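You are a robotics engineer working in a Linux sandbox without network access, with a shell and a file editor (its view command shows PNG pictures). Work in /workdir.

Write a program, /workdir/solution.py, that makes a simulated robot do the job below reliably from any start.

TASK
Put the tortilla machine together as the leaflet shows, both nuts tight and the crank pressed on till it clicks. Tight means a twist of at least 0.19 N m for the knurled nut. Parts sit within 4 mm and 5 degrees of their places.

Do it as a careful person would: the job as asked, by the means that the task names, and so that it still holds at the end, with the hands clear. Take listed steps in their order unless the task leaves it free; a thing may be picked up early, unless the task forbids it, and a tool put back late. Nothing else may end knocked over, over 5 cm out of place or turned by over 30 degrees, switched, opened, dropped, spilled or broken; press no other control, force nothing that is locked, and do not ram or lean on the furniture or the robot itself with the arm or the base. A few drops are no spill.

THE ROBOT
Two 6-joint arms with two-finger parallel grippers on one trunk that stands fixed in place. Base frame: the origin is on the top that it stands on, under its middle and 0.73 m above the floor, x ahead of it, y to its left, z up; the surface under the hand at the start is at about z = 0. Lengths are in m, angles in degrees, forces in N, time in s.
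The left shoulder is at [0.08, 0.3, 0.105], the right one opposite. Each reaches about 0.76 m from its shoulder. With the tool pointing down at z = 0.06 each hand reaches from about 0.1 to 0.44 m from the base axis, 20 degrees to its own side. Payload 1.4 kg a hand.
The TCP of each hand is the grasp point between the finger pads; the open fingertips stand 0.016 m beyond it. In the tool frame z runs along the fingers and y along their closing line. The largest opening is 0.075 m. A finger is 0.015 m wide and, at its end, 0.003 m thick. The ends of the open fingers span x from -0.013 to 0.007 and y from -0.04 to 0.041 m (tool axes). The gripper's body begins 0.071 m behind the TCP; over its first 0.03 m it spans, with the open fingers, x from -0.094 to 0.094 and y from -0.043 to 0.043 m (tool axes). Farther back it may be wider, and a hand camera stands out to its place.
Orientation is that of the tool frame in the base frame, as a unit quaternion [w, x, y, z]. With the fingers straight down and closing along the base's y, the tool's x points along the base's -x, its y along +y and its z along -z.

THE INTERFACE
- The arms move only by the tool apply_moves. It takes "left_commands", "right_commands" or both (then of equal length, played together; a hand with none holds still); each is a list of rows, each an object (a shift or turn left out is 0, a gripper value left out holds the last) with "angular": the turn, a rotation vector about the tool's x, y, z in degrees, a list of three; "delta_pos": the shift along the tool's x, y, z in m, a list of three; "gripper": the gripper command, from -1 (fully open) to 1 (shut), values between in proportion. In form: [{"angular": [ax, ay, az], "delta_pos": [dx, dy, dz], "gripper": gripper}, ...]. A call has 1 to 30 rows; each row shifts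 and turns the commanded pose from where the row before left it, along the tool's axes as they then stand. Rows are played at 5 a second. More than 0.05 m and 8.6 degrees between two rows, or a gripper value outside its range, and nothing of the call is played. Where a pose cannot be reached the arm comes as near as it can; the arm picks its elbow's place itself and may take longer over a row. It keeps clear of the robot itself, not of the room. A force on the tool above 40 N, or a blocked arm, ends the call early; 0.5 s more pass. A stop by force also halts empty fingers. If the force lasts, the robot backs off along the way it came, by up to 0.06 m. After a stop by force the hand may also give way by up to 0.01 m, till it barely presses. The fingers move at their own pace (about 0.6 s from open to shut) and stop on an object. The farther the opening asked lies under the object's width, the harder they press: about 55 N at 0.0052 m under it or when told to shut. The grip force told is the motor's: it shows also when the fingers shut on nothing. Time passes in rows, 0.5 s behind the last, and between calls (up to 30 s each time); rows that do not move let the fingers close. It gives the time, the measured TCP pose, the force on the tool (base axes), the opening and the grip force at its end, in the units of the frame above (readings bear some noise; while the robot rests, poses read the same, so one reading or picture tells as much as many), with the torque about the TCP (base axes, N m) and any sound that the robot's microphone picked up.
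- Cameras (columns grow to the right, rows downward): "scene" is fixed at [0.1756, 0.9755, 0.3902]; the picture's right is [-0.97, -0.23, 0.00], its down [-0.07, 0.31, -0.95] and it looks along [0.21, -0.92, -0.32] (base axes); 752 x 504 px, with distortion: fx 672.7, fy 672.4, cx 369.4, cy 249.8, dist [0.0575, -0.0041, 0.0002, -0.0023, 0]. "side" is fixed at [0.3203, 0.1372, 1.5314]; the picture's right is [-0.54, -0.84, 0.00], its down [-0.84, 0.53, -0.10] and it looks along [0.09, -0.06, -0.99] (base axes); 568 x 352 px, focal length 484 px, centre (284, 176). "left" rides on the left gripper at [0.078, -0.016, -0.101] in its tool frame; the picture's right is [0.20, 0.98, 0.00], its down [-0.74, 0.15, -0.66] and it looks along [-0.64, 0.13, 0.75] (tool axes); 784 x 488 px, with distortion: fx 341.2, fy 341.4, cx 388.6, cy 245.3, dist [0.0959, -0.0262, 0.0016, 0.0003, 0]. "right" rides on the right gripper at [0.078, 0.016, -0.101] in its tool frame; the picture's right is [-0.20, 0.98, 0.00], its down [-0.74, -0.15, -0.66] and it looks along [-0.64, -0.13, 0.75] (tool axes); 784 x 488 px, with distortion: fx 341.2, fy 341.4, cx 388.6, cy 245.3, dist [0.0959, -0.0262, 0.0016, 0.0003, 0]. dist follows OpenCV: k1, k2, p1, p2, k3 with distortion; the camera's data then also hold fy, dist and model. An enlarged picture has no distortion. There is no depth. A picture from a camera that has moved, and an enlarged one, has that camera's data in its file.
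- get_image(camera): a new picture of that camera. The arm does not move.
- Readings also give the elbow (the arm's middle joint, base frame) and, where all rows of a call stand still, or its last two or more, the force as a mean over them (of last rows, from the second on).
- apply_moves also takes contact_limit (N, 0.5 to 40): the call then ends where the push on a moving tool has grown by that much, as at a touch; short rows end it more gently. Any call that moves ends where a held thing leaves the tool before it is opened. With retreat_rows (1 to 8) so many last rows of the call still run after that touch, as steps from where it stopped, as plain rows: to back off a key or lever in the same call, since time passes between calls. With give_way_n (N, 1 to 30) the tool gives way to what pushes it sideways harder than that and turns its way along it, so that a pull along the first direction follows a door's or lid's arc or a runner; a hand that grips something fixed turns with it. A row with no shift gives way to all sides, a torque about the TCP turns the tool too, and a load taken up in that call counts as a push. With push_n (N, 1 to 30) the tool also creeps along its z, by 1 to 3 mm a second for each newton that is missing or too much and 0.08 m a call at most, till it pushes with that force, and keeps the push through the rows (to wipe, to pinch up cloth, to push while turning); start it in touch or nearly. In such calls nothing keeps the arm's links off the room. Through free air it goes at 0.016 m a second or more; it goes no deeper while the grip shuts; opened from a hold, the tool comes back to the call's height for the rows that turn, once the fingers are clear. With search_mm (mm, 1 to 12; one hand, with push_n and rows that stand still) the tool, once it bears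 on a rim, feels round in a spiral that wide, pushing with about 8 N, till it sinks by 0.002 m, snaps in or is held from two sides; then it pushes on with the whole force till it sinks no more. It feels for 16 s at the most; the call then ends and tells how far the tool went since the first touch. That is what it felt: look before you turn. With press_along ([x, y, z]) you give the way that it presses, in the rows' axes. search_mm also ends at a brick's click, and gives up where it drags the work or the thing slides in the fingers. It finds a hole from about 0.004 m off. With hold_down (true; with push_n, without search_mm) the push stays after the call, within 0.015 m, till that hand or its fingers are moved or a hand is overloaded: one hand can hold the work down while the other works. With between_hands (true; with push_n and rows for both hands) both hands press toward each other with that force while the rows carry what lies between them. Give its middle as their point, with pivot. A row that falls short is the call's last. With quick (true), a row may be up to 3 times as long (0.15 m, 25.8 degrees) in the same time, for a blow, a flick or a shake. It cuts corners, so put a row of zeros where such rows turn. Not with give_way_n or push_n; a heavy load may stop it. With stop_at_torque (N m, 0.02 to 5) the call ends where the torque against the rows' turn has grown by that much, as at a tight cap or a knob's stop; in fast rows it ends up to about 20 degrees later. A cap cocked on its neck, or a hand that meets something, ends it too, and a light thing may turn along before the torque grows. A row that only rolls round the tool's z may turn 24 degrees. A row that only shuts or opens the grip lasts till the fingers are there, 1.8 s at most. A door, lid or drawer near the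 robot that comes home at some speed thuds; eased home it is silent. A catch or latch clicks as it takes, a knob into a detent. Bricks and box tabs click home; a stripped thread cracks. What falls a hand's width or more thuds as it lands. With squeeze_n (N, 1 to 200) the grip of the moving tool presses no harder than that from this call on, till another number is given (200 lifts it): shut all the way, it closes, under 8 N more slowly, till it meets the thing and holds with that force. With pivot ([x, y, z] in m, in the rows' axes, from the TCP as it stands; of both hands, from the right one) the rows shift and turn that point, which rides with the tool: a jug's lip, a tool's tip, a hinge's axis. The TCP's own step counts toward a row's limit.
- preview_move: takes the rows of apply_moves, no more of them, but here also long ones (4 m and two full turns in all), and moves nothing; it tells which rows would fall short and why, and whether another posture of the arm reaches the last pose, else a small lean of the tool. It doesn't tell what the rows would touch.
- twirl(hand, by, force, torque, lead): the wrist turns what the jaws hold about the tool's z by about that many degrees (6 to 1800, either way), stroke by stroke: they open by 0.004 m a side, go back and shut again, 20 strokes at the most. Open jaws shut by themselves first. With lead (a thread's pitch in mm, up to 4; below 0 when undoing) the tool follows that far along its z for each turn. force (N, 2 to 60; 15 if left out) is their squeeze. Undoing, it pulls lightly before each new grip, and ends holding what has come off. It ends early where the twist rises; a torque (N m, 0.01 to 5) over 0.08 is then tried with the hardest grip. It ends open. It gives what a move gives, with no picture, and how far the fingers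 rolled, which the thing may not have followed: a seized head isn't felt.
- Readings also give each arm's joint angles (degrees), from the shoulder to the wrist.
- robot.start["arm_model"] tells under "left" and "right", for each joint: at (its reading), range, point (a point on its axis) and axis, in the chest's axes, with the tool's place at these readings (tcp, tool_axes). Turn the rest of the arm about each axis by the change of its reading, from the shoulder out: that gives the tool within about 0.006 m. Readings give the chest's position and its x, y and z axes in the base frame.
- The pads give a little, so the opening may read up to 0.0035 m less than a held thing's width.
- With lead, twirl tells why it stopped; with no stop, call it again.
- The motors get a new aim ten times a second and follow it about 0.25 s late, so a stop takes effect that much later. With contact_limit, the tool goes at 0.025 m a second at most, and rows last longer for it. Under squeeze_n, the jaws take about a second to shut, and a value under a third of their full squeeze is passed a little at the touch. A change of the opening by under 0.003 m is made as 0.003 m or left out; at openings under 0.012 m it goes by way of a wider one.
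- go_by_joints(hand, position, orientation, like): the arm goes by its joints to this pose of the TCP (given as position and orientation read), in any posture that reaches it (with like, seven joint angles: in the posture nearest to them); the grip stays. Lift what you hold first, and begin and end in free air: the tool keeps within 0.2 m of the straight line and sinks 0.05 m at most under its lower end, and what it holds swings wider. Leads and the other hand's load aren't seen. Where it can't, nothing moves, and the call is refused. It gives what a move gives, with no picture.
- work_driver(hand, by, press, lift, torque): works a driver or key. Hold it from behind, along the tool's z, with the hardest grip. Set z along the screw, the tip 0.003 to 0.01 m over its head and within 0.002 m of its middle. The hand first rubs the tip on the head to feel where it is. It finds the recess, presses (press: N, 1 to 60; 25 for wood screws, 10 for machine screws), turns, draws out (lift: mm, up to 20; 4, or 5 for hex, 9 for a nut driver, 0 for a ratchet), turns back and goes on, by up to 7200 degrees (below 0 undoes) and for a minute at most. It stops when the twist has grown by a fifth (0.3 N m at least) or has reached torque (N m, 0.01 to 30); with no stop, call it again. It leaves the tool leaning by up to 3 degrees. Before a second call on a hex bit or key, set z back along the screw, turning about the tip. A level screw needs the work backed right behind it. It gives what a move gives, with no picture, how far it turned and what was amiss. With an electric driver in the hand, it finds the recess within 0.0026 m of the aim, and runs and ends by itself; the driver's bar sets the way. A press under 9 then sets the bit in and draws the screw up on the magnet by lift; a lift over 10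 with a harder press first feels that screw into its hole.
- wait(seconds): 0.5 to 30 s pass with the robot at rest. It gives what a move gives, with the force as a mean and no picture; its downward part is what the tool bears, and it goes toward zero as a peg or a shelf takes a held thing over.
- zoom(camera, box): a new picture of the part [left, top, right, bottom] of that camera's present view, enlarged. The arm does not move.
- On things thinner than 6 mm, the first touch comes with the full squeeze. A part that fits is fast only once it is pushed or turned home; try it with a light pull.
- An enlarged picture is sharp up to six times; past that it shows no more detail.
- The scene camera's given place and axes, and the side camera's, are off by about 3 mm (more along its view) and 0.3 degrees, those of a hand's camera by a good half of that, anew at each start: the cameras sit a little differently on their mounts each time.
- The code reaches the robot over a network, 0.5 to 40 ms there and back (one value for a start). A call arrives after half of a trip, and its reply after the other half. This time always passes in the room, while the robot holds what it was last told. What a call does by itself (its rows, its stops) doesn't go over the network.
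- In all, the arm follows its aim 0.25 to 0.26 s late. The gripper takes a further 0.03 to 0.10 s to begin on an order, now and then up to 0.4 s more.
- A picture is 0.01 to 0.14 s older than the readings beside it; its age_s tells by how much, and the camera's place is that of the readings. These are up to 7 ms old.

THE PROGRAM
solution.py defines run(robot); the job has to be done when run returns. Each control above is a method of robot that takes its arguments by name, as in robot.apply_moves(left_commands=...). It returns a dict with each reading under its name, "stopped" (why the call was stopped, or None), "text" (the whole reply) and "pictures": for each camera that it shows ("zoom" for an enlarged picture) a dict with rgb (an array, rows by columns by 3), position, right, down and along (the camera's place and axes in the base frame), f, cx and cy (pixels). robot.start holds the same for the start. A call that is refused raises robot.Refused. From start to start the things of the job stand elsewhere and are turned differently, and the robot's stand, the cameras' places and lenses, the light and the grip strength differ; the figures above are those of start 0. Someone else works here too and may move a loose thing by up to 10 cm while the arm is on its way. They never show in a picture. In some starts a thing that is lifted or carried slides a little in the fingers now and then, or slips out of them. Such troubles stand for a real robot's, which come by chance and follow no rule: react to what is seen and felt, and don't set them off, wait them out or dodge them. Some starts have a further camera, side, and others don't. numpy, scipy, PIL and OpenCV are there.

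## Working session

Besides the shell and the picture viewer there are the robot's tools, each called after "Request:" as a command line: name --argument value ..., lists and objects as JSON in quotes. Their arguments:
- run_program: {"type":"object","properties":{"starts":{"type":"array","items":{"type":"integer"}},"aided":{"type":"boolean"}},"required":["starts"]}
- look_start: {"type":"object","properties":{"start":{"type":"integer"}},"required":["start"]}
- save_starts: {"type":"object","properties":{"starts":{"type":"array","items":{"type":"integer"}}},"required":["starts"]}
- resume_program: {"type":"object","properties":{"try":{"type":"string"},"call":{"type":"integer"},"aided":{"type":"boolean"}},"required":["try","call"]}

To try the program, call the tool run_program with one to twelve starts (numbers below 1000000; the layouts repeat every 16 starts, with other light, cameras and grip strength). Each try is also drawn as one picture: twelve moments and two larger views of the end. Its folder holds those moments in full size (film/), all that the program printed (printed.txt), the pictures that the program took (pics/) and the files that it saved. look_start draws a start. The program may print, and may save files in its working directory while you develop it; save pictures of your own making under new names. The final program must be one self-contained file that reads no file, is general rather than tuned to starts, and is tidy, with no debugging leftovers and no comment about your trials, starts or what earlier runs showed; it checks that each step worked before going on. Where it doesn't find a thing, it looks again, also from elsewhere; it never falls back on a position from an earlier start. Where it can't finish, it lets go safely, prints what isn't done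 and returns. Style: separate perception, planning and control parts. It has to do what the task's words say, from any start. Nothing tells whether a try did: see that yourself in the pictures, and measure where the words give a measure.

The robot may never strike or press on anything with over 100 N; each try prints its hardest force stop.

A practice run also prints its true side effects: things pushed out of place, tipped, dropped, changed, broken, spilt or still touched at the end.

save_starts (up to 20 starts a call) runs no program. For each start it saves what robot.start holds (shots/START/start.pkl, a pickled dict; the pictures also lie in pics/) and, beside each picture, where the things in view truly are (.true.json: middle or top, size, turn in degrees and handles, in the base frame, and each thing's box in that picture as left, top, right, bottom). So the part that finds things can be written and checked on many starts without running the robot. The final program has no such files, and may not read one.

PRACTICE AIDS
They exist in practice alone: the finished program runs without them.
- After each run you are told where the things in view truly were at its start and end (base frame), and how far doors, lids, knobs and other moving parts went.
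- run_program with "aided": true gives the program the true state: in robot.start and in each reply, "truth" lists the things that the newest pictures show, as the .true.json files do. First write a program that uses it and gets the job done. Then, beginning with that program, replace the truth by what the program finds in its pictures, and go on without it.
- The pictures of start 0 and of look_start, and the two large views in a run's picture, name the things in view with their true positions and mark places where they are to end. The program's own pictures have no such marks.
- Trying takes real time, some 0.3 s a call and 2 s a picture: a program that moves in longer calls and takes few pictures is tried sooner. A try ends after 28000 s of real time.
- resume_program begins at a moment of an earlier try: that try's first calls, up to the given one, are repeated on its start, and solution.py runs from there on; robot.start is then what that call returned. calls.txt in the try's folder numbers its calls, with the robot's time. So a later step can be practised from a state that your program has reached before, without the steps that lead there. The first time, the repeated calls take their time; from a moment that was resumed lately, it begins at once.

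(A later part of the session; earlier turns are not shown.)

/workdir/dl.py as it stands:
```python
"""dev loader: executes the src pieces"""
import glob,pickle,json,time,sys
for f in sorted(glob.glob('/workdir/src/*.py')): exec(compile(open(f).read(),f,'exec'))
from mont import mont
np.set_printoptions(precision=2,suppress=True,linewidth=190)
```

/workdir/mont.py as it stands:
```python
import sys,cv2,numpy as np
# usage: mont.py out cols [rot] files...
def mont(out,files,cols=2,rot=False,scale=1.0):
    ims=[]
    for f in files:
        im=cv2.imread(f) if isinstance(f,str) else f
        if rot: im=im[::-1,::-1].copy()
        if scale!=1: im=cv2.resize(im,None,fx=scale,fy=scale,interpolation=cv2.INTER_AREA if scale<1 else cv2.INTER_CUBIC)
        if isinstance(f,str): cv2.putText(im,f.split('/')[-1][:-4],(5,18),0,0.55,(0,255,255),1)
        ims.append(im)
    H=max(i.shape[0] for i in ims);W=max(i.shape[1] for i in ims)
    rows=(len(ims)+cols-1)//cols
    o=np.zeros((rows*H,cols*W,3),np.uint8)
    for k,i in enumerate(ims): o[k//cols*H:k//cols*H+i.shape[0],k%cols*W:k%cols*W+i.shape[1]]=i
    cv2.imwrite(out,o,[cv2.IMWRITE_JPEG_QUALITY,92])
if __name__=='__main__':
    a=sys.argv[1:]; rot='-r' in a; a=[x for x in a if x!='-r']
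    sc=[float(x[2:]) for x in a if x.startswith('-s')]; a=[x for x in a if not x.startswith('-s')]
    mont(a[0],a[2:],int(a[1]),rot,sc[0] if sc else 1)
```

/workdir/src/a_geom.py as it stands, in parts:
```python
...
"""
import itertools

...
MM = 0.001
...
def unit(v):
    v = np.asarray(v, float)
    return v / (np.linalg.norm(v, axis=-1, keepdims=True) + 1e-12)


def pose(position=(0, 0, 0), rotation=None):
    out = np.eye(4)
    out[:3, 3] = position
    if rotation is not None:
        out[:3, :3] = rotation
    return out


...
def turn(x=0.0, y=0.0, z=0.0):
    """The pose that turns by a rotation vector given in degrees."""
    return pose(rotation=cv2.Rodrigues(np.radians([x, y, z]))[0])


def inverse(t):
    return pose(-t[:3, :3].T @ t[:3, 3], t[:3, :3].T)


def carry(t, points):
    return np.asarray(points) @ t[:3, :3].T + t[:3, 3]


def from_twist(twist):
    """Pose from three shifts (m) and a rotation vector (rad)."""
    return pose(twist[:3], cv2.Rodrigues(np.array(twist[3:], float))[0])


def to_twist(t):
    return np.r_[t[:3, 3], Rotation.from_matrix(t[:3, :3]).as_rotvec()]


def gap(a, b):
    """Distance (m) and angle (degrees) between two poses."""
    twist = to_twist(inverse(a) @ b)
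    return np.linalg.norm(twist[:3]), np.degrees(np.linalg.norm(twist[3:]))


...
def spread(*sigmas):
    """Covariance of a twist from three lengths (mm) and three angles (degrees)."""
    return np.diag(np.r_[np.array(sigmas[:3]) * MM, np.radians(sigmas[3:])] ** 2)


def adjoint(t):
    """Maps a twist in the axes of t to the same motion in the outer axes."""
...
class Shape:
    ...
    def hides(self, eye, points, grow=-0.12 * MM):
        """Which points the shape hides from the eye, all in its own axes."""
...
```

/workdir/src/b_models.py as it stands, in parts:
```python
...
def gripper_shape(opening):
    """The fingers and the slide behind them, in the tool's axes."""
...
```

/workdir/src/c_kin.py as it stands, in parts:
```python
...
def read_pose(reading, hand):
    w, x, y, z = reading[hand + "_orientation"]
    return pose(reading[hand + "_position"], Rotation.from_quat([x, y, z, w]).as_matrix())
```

```bash
cd /workdir && cat > src/d_vision.py <<'E'


# =============================================================================
# Perception: matching a model to one picture
# =============================================================================

DICE = np.random.default_rng(0)

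# Hue (degrees in Lab), its spread, and the range of saturation of each coloured tone.
TONES = {"red": (38, 9, 0.75, 2.0), "brown": (42, 14, 0.28, 0.8), "blue": (278, 20, 0.3, 2.0),
         "yellow": (88, 9, 0.7, 2.0), "brass": (78, 16, 0.58, 2.0), "wood": (70, 10, 0.3, 0.62)}


def ramp(values, start, end):
    return np.clip((values - start) / (end - start), 0, 1)


class View:
    """A picture without distortion, and what is read from it."""

    WAYS = 8

    def __init__(self, picture):
        rgb = picture["rgb"]
        self.height, self.width = rgb.shape[:2]
        self.focus = np.array([picture["f"], picture.get("fy", picture["f"])])
        self.middle = np.array([picture["cx"], picture["cy"]]) - 0.5
        lens = np.array([[self.focus[0], 0, self.middle[0]], [0, self.focus[1], self.middle[1]], [0, 0, 1]])
        us, vs = cv2.initUndistortRectifyMap(lens, np.array(picture.get("dist", np.zeros(5)), float), None, lens,
                                             (self.width, self.height), cv2.CV_32FC1)
        self.valid = (us > 3) & (us < self.width - 4) & (vs > 3) & (vs < self.height - 4)
        self.valid[:3] = self.valid[-3:] = self.valid[:, :3] = self.valid[:, -3:] = False
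        self.rgb = cv2.remap(rgb, us, vs, cv2.INTER_CUBIC, borderMode=cv2.BORDER_REPLICATE)
        self.lab = cv2.GaussianBlur(cv2.cvtColor(self.rgb.astype(np.float32) / 255, cv2.COLOR_RGB2Lab), (0, 0), 0.7)
        left, _, right = np.linalg.svd(np.c_[picture["right"], picture["down"], picture["along"]])
        self.told = pose(picture["position"], left @ right)
        self.maps = {}

    def pixels(self, points):
        return points[..., :2] / np.maximum(points[..., 2:], 1e-3) * self.focus + self.middle

    def cells(self, points):
        """Row and column of points in the camera's axes; points outside fall on the border."""
        uv = self.pixels(points) + 0.5
        return (np.clip(uv[..., 1], 0, self.height - 1).astype(np.intp),
                np.clip(uv[..., 0], 0, self.width - 1).astype(np.intp))

    def tone(self, name):
        """How well each pixel fits a tone, from 0 to 1."""
        if name not in self.maps:
            light, a, b = cv2.split(cv2.GaussianBlur(self.lab, (0, 0), 0.8))
            saturation = np.hypot(a, b) / (light + 16)
            hue = np.degrees(np.arctan2(b, a))
            if name in TONES:
                middle, width, low, high = TONES[name]
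                off = np.abs((hue - middle + 180) % 360 - 180)
                fits = (ramp(off, 2 * width, width) * ramp(saturation, low - 0.1, low)
                        * ramp(saturation, high + 0.1, high))
            else:
                green = ramp(-a / (light + 16), 0.05, 0.1)
                grey = ramp(saturation, 0.33, 0.22) * (1 - green)
                fits = {"white": grey * ramp(light, 25, 40), "steel": grey * ramp(light, 12, 22),
                        "black": ramp(light, 40, 28)}[name]
            self.maps[name] = fits.astype(np.float32)
        return self.maps[name]

    def edge_map(self, reach):
        """For each way an edge can run, whether one runs that way within reach pixels."""
        if reach not in self.maps:
            dx, dy = (cv2.Sobel(self.lab, cv2.CV_32F, *order, scale=1 / 8) for order in ((1, 0), (0, 1)))
            xx, yy, xy = (cv2.GaussianBlur(np.sum(m, axis=2), (0, 0), 1.2) for m in (dx * dx, dy * dy, dx * dy))
            power = np.hypot(xx - yy, 2 * xy)
            way = np.arctan2(2 * xy, xx - yy) + np.pi
            layers = []
            for k in range(self.WAYS):
                layer = power / (power + 3) * ramp(np.cos(way - 2 * np.pi * k / self.WAYS), 0.55, 0.9)
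                layer = cv2.dilate(layer.astype(np.float32), np.ones((reach | 1, reach | 1), np.uint8))
                layers.append(cv2.GaussianBlur(layer, (0, 0), reach / 3))
            layers = np.array(layers)
            self.maps[reach] = layers - 0.7 * layers.mean(axis=0)
        return self.maps[reach]

    def free_of(self, covers):
        """The pixels that none of the shapes, given with their poses before the camera, covers."""
        mask = np.zeros((self.height, self.width), np.uint8)
        for shape, place in covers:
            for solid in shape.solids:
                corners = carry(place, solid.corners)
                if corners[:, 2].max() > 0.01:
                    corners[:, 2] = np.maximum(corners[:, 2], 0.005)
                    cv2.fillConvexPoly(mask, cv2.convexHull(np.round(self.pixels(corners)).astype(np.int32)), 1)
        return self.valid & (cv2.dilate(mask, np.ones((5, 5), np.uint8)) == 0)


def facing_edges(shape, eye):
    rays = eye - shape.points
    first, second = np.sum(rays * shape.normal1, axis=1) > 0, np.sum(rays * shape.normal2, axis=1) > 0
    return np.flatnonzero(np.where(shape.sharp, first | second, first ^ second))


def facing_spots(shape, eye):
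    """Spots of a known tone that face the eye; polished steel shows its tone on top alone."""
    facing = np.sum(unit(eye - shape.spots) * shape.spot_normals, axis=1) > 0.2
    mirror = (shape.spot_tones == "steel") & (shape.spot_normals[:, 2] < 0.5)
    return np.flatnonzero(facing & ~mirror & (shape.spot_tones != ""))


def in_sight(view, shape, place, points, covers):
    """Which of the shape's points the picture shows."""
    seen = carry(place, points)
    shown = (seen[:, 2] > 0.02) & view.valid[view.cells(seen)]
    shown[shown] = ~shape.hides(inverse(place)[:3, 3], points[shown])
    for other, where, grow in covers:
        back = inverse(where)
        shown[shown] = ~other.hides(back[:3, 3], carry(back, seen[shown]), grow)
    return shown


class Edges:
    """The model's visible edges at one pose, and the picture's contrast across each."""

    def __init__(self, view, shape, place, covers, reach):
        chosen = facing_edges(shape, inverse(place)[:3, 3])
        seen = carry(place, shape.points[chosen])
        step = view.pixels(seen + shape.length[chosen, None] * shape.along[chosen] @ place[:3, :3].T) - view.pixels(seen)
        size = np.minimum(np.linalg.norm(step, axis=1), 12)
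        keep = np.diff(np.floor(np.r_[0, np.cumsum(size)] / 3)) > 0
        keep[keep] = in_sight(view, shape, place, shape.points[chosen[keep]], covers)
        chosen, seen, along = chosen[keep], seen[keep], unit(step[keep])
        self.reach, self.size = reach, np.maximum(size[keep], 3)
        across = np.c_[-along[:, 1], along[:, 0]]
        rate = np.c_[across, -np.sum(across * seen[:, :2], axis=1) / seen[:, 2]] * view.focus[0] / seen[:, 2:]
        rate = rate @ place[:3, :3]
        self.rates = np.c_[rate, np.cross(shape.points[chosen], rate)]
        if len(chosen):
            line = view.pixels(seen)[:, None] + np.arange(-reach - 1, reach + 2)[None, :, None] * across[:, None]
            strips = [(line + aside * along[:, None]).astype(np.float32) for aside in (-1.5, 0, 1.5)]
            profile = sum(cv2.remap(view.lab, s[..., 0], s[..., 1], cv2.INTER_LINEAR,
                                    borderMode=cv2.BORDER_REPLICATE) for s in strips) / 3
            self.contrast = np.linalg.norm(profile[:, 2:] - profile[:, :-2], axis=2) / 2
            before, here, after = self.contrast[:, :-2], self.contrast[:, 1:-1], self.contrast[:, 2:]
            peak = (here > before) & (here >= after) & (here > 0.8)
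            self.offsets = (np.arange(1 - reach, reach)
                            + peak * 0.5 * (before - after) / np.minimum(before - 2 * here + after, -1e-6))
            self.strength = peak * np.minimum(here / 3, 1.5) ** 1.5

    def best_twist(self, start, cov):
        """Tries twists at random, ever nearer to the best, for the one that lies on most contrast."""
        some = np.arange(0, len(self.rates), max(1, len(self.rates) // 250))
        merit = np.minimum(self.contrast[some] / 3, 1)
        merit -= merit.mean(axis=1, keepdims=True)
        best = start
        for k in range(6):
            soft = cv2.GaussianBlur(merit, (0, 1), max(0.7, self.reach / 10 * 0.7 ** k), sigmaY=0.01)
            soft[:, [0, -1]] = 0
            twists = best + DICE.normal(size=(1200, 6)) @ np.linalg.cholesky(cov + 1e-14 * np.eye(6)).T
            twists[0] = best
            cells = np.clip(twists @ self.rates[some].T + self.reach + 0.5, 0, 2 * self.reach).astype(np.intp)
            order = np.argsort(-soft[np.arange(len(some)), cells].mean(axis=1))[:40]
            best, cov = twists[order[0]], 0.8 * np.cov(twists[order].T) + 0.05 * cov
        return best

    def pair(self, twist, blur, aside=0.0):
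        """The offset of the picture's edge that goes with each sample, and the trust in it."""
        pull = self.strength * np.exp(-0.5 * ((self.offsets - (self.rates @ twist + aside)[:, None]) / blur) ** 2)
        total = pull.sum(axis=1)
        nearest = self.offsets[np.arange(len(pull)), pull.argmax(axis=1)]
        offsets = nearest if blur < 1.6 else (pull * self.offsets).sum(axis=1) / (total + 1e-9)
        return offsets, total / (total + 0.15)


class Match:
    """A fitted pose before the camera, what the edges tell about it, and how well they fit."""

    def __init__(self, place):
        self.place, self.knowledge, self.pull = place, np.zeros((6, 6)), np.zeros(6)
        self.support = self.tint = self.length = 0.0

    @property
    def merit(self):
        return self.support * ramp(self.tint, 0.15, 0.6) * ramp(self.length, 20, 70)


def match(view, shape, guess, cov, covers=()):
    """Fits the shape's edges to the picture, from a guess with the given covariance."""
    prior, place, reach = np.linalg.inv(cov), guess, None
    edges = Edges(view, shape, place, covers, 2)
    if len(edges.size) < 8:
        return Match(guess)
    widest = int(np.clip(2.8 * np.sqrt(np.mean(np.sum(edges.rates @ cov * edges.rates, axis=1))), 6, 56))
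    for reach in sorted({widest, max(widest // 2, 5), max(widest // 4, 5), 4}, reverse=True) + [4]:
        edges = Edges(view, shape, place, covers, reach)
        if len(edges.size) < 8:
            return Match(guess)
        rates, moved, twist = edges.rates, to_twist(inverse(guess) @ place), np.zeros(6)
        if reach > 7:
            twist = edges.best_twist(twist, np.linalg.inv(prior + rates.T @ rates / len(rates) / (reach / 3.5) ** 2))
        for blur in np.geomspace(max(reach / 7, 1.3), max(reach / 12, 0.8), 5):
            offsets, trust = edges.pair(twist, blur)
            weights = trust * edges.size / 8 / blur ** 2
            knowledge = rates.T @ (rates * weights[:, None])
            twist = np.linalg.solve(knowledge + prior, rates.T @ (weights * offsets) - prior @ moved)
        place = place @ from_twist(twist)
    found = Match(place)
    found.knowledge, found.pull = knowledge, rates.T @ (weights * (offsets - rates @ twist))
    found.support = np.average(edges.pair(twist, 0.7)[1], weights=edges.size)
    found.length = edges.size.sum()
    spots = facing_spots(shape, inverse(place)[:3, 3])
    spots = spots[in_sight(view, shape, place, shape.spots[spots], covers)]
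    rows, columns = view.cells(carry(place, shape.spots[spots]))
    fits = [view.tone(name)[row, column] for name, row, column in zip(shape.spot_tones[spots], rows, columns)]
    found.tint = np.mean(fits) if len(fits) > 3 else 0.6
    return found


@functools.lru_cache(maxsize=None)
def sketch(shape, bearing, rise, edge_count=56, spot_count=16):
    """A few edge samples and spots that show when the shape is seen from that direction."""
    bearing, rise = np.radians([bearing, rise])
    eye = shape.centre + 0.3 * np.array([np.cos(bearing) * np.cos(rise), np.sin(bearing) * np.cos(rise), np.sin(rise)])
    edges, spots = facing_edges(shape, eye), facing_spots(shape, eye)
    edges, spots = edges[~shape.hides(eye, shape.points[edges])], spots[~shape.hides(eye, shape.spots[spots])]
    if not len(spots):
        spots = np.flatnonzero(shape.spot_tones != "")
    lengths = np.cumsum(shape.length[edges])
    return (edges[np.searchsorted(lengths, (np.arange(edge_count) + 0.5) / edge_count * lengths[-1])],
            spots[np.arange(spot_count) * len(spots) // spot_count])


def scan(view, camera, kind, rest, area, free, count=3):
    """The likeliest places on the table for a part lying that way, by its tones and edges."""
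    shape, back = kind.shape, inverse(camera)
    step = float(np.clip(shape.radius / 13, 2.5 * MM, 10 * MM))
    grid = np.stack(np.meshgrid(*(np.arange(*ends, step) for ends in area), [4 * MM]), axis=-1).reshape(-1, 3)
    names, counts = np.unique(shape.spot_tones[shape.spot_tones != ""], return_counts=True)
    tones = np.array([np.where(free, view.tone(name), np.nan) for name in names])
    tone_of = np.searchsorted(names, shape.spot_tones).clip(0, len(names) - 1)
    middles = carry(back, grid + carry(rest, shape.centre))
    near = max(3, int(0.8 * shape.radius * view.focus[0] / 0.3)) | 1
    hint = cv2.blur(np.nan_to_num(tones[counts.argmax()]), (near, near))[view.cells(middles)]
    inside = np.all(np.abs(view.pixels(middles) - view.middle) < view.middle + near / 2, axis=1)
    grid = grid[inside & (hint > 0.04) & (middles[:, 2] > 0.04) & (np.linalg.norm(middles, axis=1) < 0.52)]
    edges = np.where(free, view.edge_map(max(3, int(1.3 * step * view.focus[0] / 0.3))), np.nan)
    round_one = kind.axis is not None and abs(rest[2, kind.axis]) > 0.99
    sweep = 360 / len(kind.same) if abs(rest[2, 2]) > 0.99 else 360
    found = []
    for yaw in [0] if round_one else np.linspace(0, sweep, int(np.radians(sweep) * shape.radius / step / 1.7), False):
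        way = turn(z=yaw) @ rest
        rays = unit((camera[:3, 3] - grid - carry(way, shape.centre)) @ way[:3, :3])
        codes = (np.round(np.degrees(np.arctan2(rays[:, 1], rays[:, 0])) / 15) * 100
                 + np.round(np.degrees(np.arcsin(rays[:, 2])) / 15) + 50).astype(int)
        codes, which = np.unique(codes, return_inverse=True)
        if not len(codes):
            continue
        sketches = [sketch(shape, code // 100 * 15, (code % 100 - 50) * 15) for code in codes]
        origins, before = (grid @ back[:3, :3].T).astype(np.float32), back @ way
        spots = np.array([s[1] for s in sketches])[which]
        tint = seen_mean(tones[(tone_of[spots], *view.cells(carry(before, shape.spots)[spots] + origins[:, None]))])
        good = np.flatnonzero(tint > 0.4)
        samples = np.array([s[0] for s in sketches])[which[good]]
        seen = carry(before, shape.points)[samples] + origins[good, None]
        along = (shape.along @ before[:3, :3].T)[samples]
        run = along[..., :2] - seen[..., :2] * along[..., 2:] / seen[..., 2:]
        ways = np.round(np.arctan2(run[..., 1], run[..., 0]) / np.pi * View.WAYS).astype(np.intp) % View.WAYS
        scores = seen_mean(edges[(ways, *view.cells(seen))]) * ramp(tint[good], 0.1, 0.8)
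        found += [(scores[k], pose(grid[good[k]]) @ way) for k in np.argsort(-scores)[:60]]
    best = []
    for score, place in sorted(found, key=lambda entry: -entry[0]):
        if score > 0.12 and len(best) < count and not any(alike(kind, place, other) for _, other in best):
            best.append((score, place))
    return best


def seen_mean(values):
    """The mean of each row over the samples in sight; rows that are largely hidden count less."""
    shown = np.isfinite(values).sum(axis=1)
    return np.nansum(values, axis=1) / np.maximum(shown, 0.6 * values.shape[1])


def alike(kind, a, b):
    apart = np.linalg.norm(carry(a, kind.shape.centre) - carry(b, kind.shape.centre))
    return apart < 0.3 * kind.shape.radius and min(gap(a @ same, b)[1] for same in kind.same) < 20
E
sed -i 's/^import itertools/import functools\nimport itertools/' src/a_geom.py
cat > truth.py <<'E'
from dl import *
def truth_pose(t):
    """pose of my model from a truth entry (tilt ignored)"""
    n=t['name']; c=np.array(t['centre']); y=t.get('yaw',0)
    tab={'tortilla machine frame':(FRAME,90),'white roller':(WHITE,180),'blue roller':(BLUE,180),'bearing bar':(BAR,90),'gear guard':(GUARD,90),
         'dough hopper':(HOPPER,90),'hopper lid':(LID,90),'tortilla slide':(SLIDE,90),'knurled nut':(NUT,0),'machine crank':(CRANK,0),'parts board':(BOARD,90)}
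    if n not in tab: return None,None
    k,d=tab[n]
    if k is BOARD: c[2]=0.004
    return k,pose(c)@turn(z=y+d)@pose(-k.shape.centre)
E
cat > t5.py <<'E'
from truth import *
import collections
P=pickle.load(open('runs/008_start8/pics.pkl','rb')); print('zoom rot',gap(View(P[0][2]).told,View(P[0][3]).told)); del P
S=collections.defaultdict(list); G=gripper_shape(0.075)
for s in (0,2,14,15):
    L=pickle.load(open(f'runs/012_start{s}/log.pkl','rb'))
    for i,(h,r,p,tr) in enumerate(L):
        v=View(p); back=inverse(v.told); cov=[(G,back@read_pose(r,h),0.003)]
        items=[truth_pose(t) for t in tr]; items=[(k,T) for k,T in items if k]
        # camera correction from the biggest things
        best=None
        for k,T in items:
            if k in (FRAME,SLIDE,BLUE,BOARD):
                A=adjoint(inverse(back@T)); m=match(v,k.shape,back@T,A@spread(8,8,8,2.5,2.5,2.5)@A.T+spread(1,1,1,.5,.5,.5),cov)
                if best is None or m.support**3*m.length>best[0]: best=(m.support**3*m.length,m.place@inverse(T))
        back=best[1]
        for k,T in items:
            if np.linalg.norm((back@T)[:3,3])>0.42: continue
            oth=[(k2.shape,back@T2,0.002) for k2,T2 in items if T2 is not T and k2 is not BOARD]
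            m=match(v,k.shape,back@T,spread(4,4,4,2,2,2),cov+oth)
            if m.length<60: continue
            S['m '+k.name].append((m.support,m.tint))
            if m.support<0.6: continue
            sp=facing_spots(k.shape,inverse(m.place)[:3,3]); sp=sp[in_sight(v,k.shape,m.place,k.shape.spots[sp],cov+oth)]
            lab=v.lab[v.cells(carry(m.place,k.shape.spots[sp]))]
            for n in set(k.shape.spot_tones[sp]):
                S[k.name+' '+n]+=list(lab[k.shape.spot_tones[sp]==n])
        S['finger %d %s'%(s,h)].append(np.median(v.lab[~v.free_of([(G,cov[0][1])])&v.valid],axis=0))
for n in sorted(S):
    a=np.array(S[n])
    if n[:2]=='m ': print(n,len(a),np.percentile(a[:,0],[0,10,50,90]),np.percentile(a[:,1],[0,10,50,90]))
    elif n[:6]=='finger': print(n,a.mean(0))
    else:
        pc=lambda x:np.percentile(x,[5,25,50,75,95])
        print('%-22s'%n,'L',pc(a[:,0]).round(),'hue',pc(np.degrees(np.arctan2(a[:,2],a[:,1]))).round(),'sat',pc(np.hypot(a[:,1],a[:,2])/(a[:,0]+16)))
E
time python3 t5.py
```

```text
zoom rot (np.float64(0.0), np.float64(0.0027740853535911905))
bearing bar brass      L [14. 16. 18. 20. 25.] hue [66. 68. 71. 74. 97.] sat [0.42 0.53 0.62 0.71 0.8 ]
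bearing bar steel      L [27. 43. 47. 49. 53.] hue [ 60.  70.  86.  99. 158.] sat [0.01 0.08 0.09 0.13 0.27]
blue roller blue       L [25. 29. 33. 36. 44.] hue [-90. -84. -81. -79. -74.] sat [0.13 0.38 0.53 0.65 0.75]
blue roller brass      L [12. 15. 18. 24. 37.] hue [64. 69. 72. 77. 83.] sat [0.42 0.53 0.61 0.67 0.72]
board wood             L [22. 33. 40. 45. 52.] hue [67. 69. 72. 74. 78.] sat [0.31 0.37 0.42 0.46 0.48]
crank brown            L [22. 27. 30. 35. 46.] hue [38. 43. 48. 53. 66.] sat [0.25 0.39 0.46 0.5  0.55]
crank steel            L [29. 36. 43. 52. 83.] hue [-86.  65.  73.  79.  93.] sat [0.02 0.08 0.11 0.15 0.24]
finger 0 left [19.68 -1.02  5.04]
finger 0 right [26.39 -0.12  5.17]
finger 14 left [22.15 -0.74 -0.69]
finger 14 right [21.91 -0.4  -0.69]
finger 15 left [17.13 -0.29  2.93]
finger 15 right [21.98  0.63  3.61]
finger 2 left [19.3   0.63  1.76]
finger 2 right [28.37  1.06  1.96]
frame red              L [11. 17. 24. 30. 38.] hue [32. 36. 38. 39. 43.] sat [0.56 0.76 0.87 0.94 1.04]
gear guard yellow      L [18. 38. 50. 57. 63.] hue [68. 85. 86. 88. 91.] sat [0.45 0.68 0.75 0.77 0.78]
hopper steel           L [25. 30. 33. 43. 48.] hue [-167.   68.   78.  105.  164.] sat [0.01 0.02 0.05 0.09 0.14]
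lid brown              L [19. 24. 26. 29. 36.] hue [46. 47. 48. 51. 59.] sat [0.42 0.49 0.52 0.55 0.58]
m bearing bar 20 [0.68 0.79 0.85 0.88] [0.43 0.86 0.99 1.  ]
m blue roller 15 [0.69 0.71 0.8  0.82] [0.61 0.73 0.83 0.94]
m board 36 [0.72 0.78 0.86 0.92] [0.57 0.89 0.98 1.  ]
m crank 14 [0.34 0.7  0.78 0.83] [0.06 0.84 0.91 0.98]
m frame 20 [0.58 0.62 0.7  0.76] [0.53 0.78 0.86 0.94]
m gear guard 7 [0.67 0.7  0.77 0.81] [0.64 0.69 0.77 0.83]
m hopper 4 [0.75 0.75 0.78 0.82] [0.99 0.99 1.   1.  ]
m lid 2 [0.13 0.19 0.42 0.66] [0.36 0.42 0.66 0.9 ]
m nut 23 [0.34 0.56 0.89 0.91] [0.42 0.5  0.91 0.99]
m slide 16 [0.69 0.71 0.75 0.79] [0.87 0.94 0.98 0.99]
m white roller 18 [0.54 0.74 0.8  0.84] [0.6  0.68 0.89 0.95]
nut brass              L [19. 27. 34. 38. 41.] hue [68. 73. 79. 81. 84.] sat [0.49 0.58 0.63 0.67 0.77]
slide black            L [14. 16. 18. 23. 47.] hue [ 35.  89.  98. 108. 142.] sat [0.03 0.08 0.12 0.16 0.21]
slide white            L [42. 57. 66. 72. 78.] hue [ 71.  78.  84.  92. 154.] sat [0.02 0.08 0.12 0.15 0.19]
white roller brass     L [11. 15. 20. 24. 36.] hue [62. 68. 73. 80. 89.] sat [0.42 0.53 0.6  0.66 0.72]
white roller white     L [30. 56. 66. 73. 80.] hue [-159.   81.   94.   99.  155.] sat [0.02 0.07 0.11 0.16 0.21]
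real	0m14.637s
user	0m28.117s
sys	0m0.280s
```

```bash
cd /workdir && cat > t6.py <<'E'
from truth import *
G=gripper_shape(0.075); R=[]
for s in range(16):
    d=pickle.load(open(f'shots/{s}/start.pkl','rb'))
    for h in HANDS:
        p=d['pictures'][h]; v=View(p); back=inverse(v.told); tool=back@read_pose(d,h)
        free=v.free_of([(G,tool)]); fing=cv2.erode((~free&v.valid).astype(np.uint8),np.ones((15,15)))>0
        lin=(v.rgb/255.)**2.2; g=np.median(lin[fing]/lin[fing].mean(1,keepdims=True).clip(1e-4),axis=0)
        out=[]
        for gain in (np.ones(3),1/g,g**-0.6):
            lab=cv2.cvtColor(((lin*gain).clip(0,1)**(1/2.2)).astype(np.float32),cv2.COLOR_RGB2Lab); lab=cv2.GaussianBlur(lab,(0,0),1)
            hue=np.degrees(np.arctan2(lab[...,2],lab[...,1])); sat=np.hypot(lab[...,1],lab[...,2])/(lab[...,0]+16)
            m=free&(np.abs(hue-72)<14)&(sat>0.2)&(sat<0.6); m[200:]=False
            out+=[np.median(hue[m]),np.median(sat[m])]
        R.append(np.r_[g,out,np.median(v.lab[fing][:,0])])
R=np.array(R); print(R.min(0),R.max(0),R.mean(0),R.std(0)*10,sep='\n')
E
python3 t6.py
```

```text
[ 0.91  0.97  0.62 64.97  0.32 69.45  0.33 68.47  0.35 17.79]
[ 1.4   1.07  1.09 77.25  0.53 74.94  0.41 74.29  0.43 33.09]
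[ 1.1   1.01  0.87 71.21  0.42 72.06  0.37 71.75  0.39 25.74]
[ 1.08  0.26  1.06 30.18  0.48 17.11  0.16 17.01  0.22 33.56]
```

```bash
cd /workdir && ls && wc -l src/*.py
```

```text
__pycache__
dl.py
dv.py
kin0.py
lib0.py
m_frame.py
m_grip.py
m_p1.py
m_p2.py
m_p3.py
m_roll.py
meas.py
mont.py
pics
runs
sheet.py
shots
solution.py
src
start0
t1.py
t2.py
t3.py
t4.py
t5.py
t6.py
tab.py
truth.py
v
  218 src/a_geom.py
  149 src/b_models.py
   79 src/c_kin.py
  282 src/d_vision.py
  728 total
```

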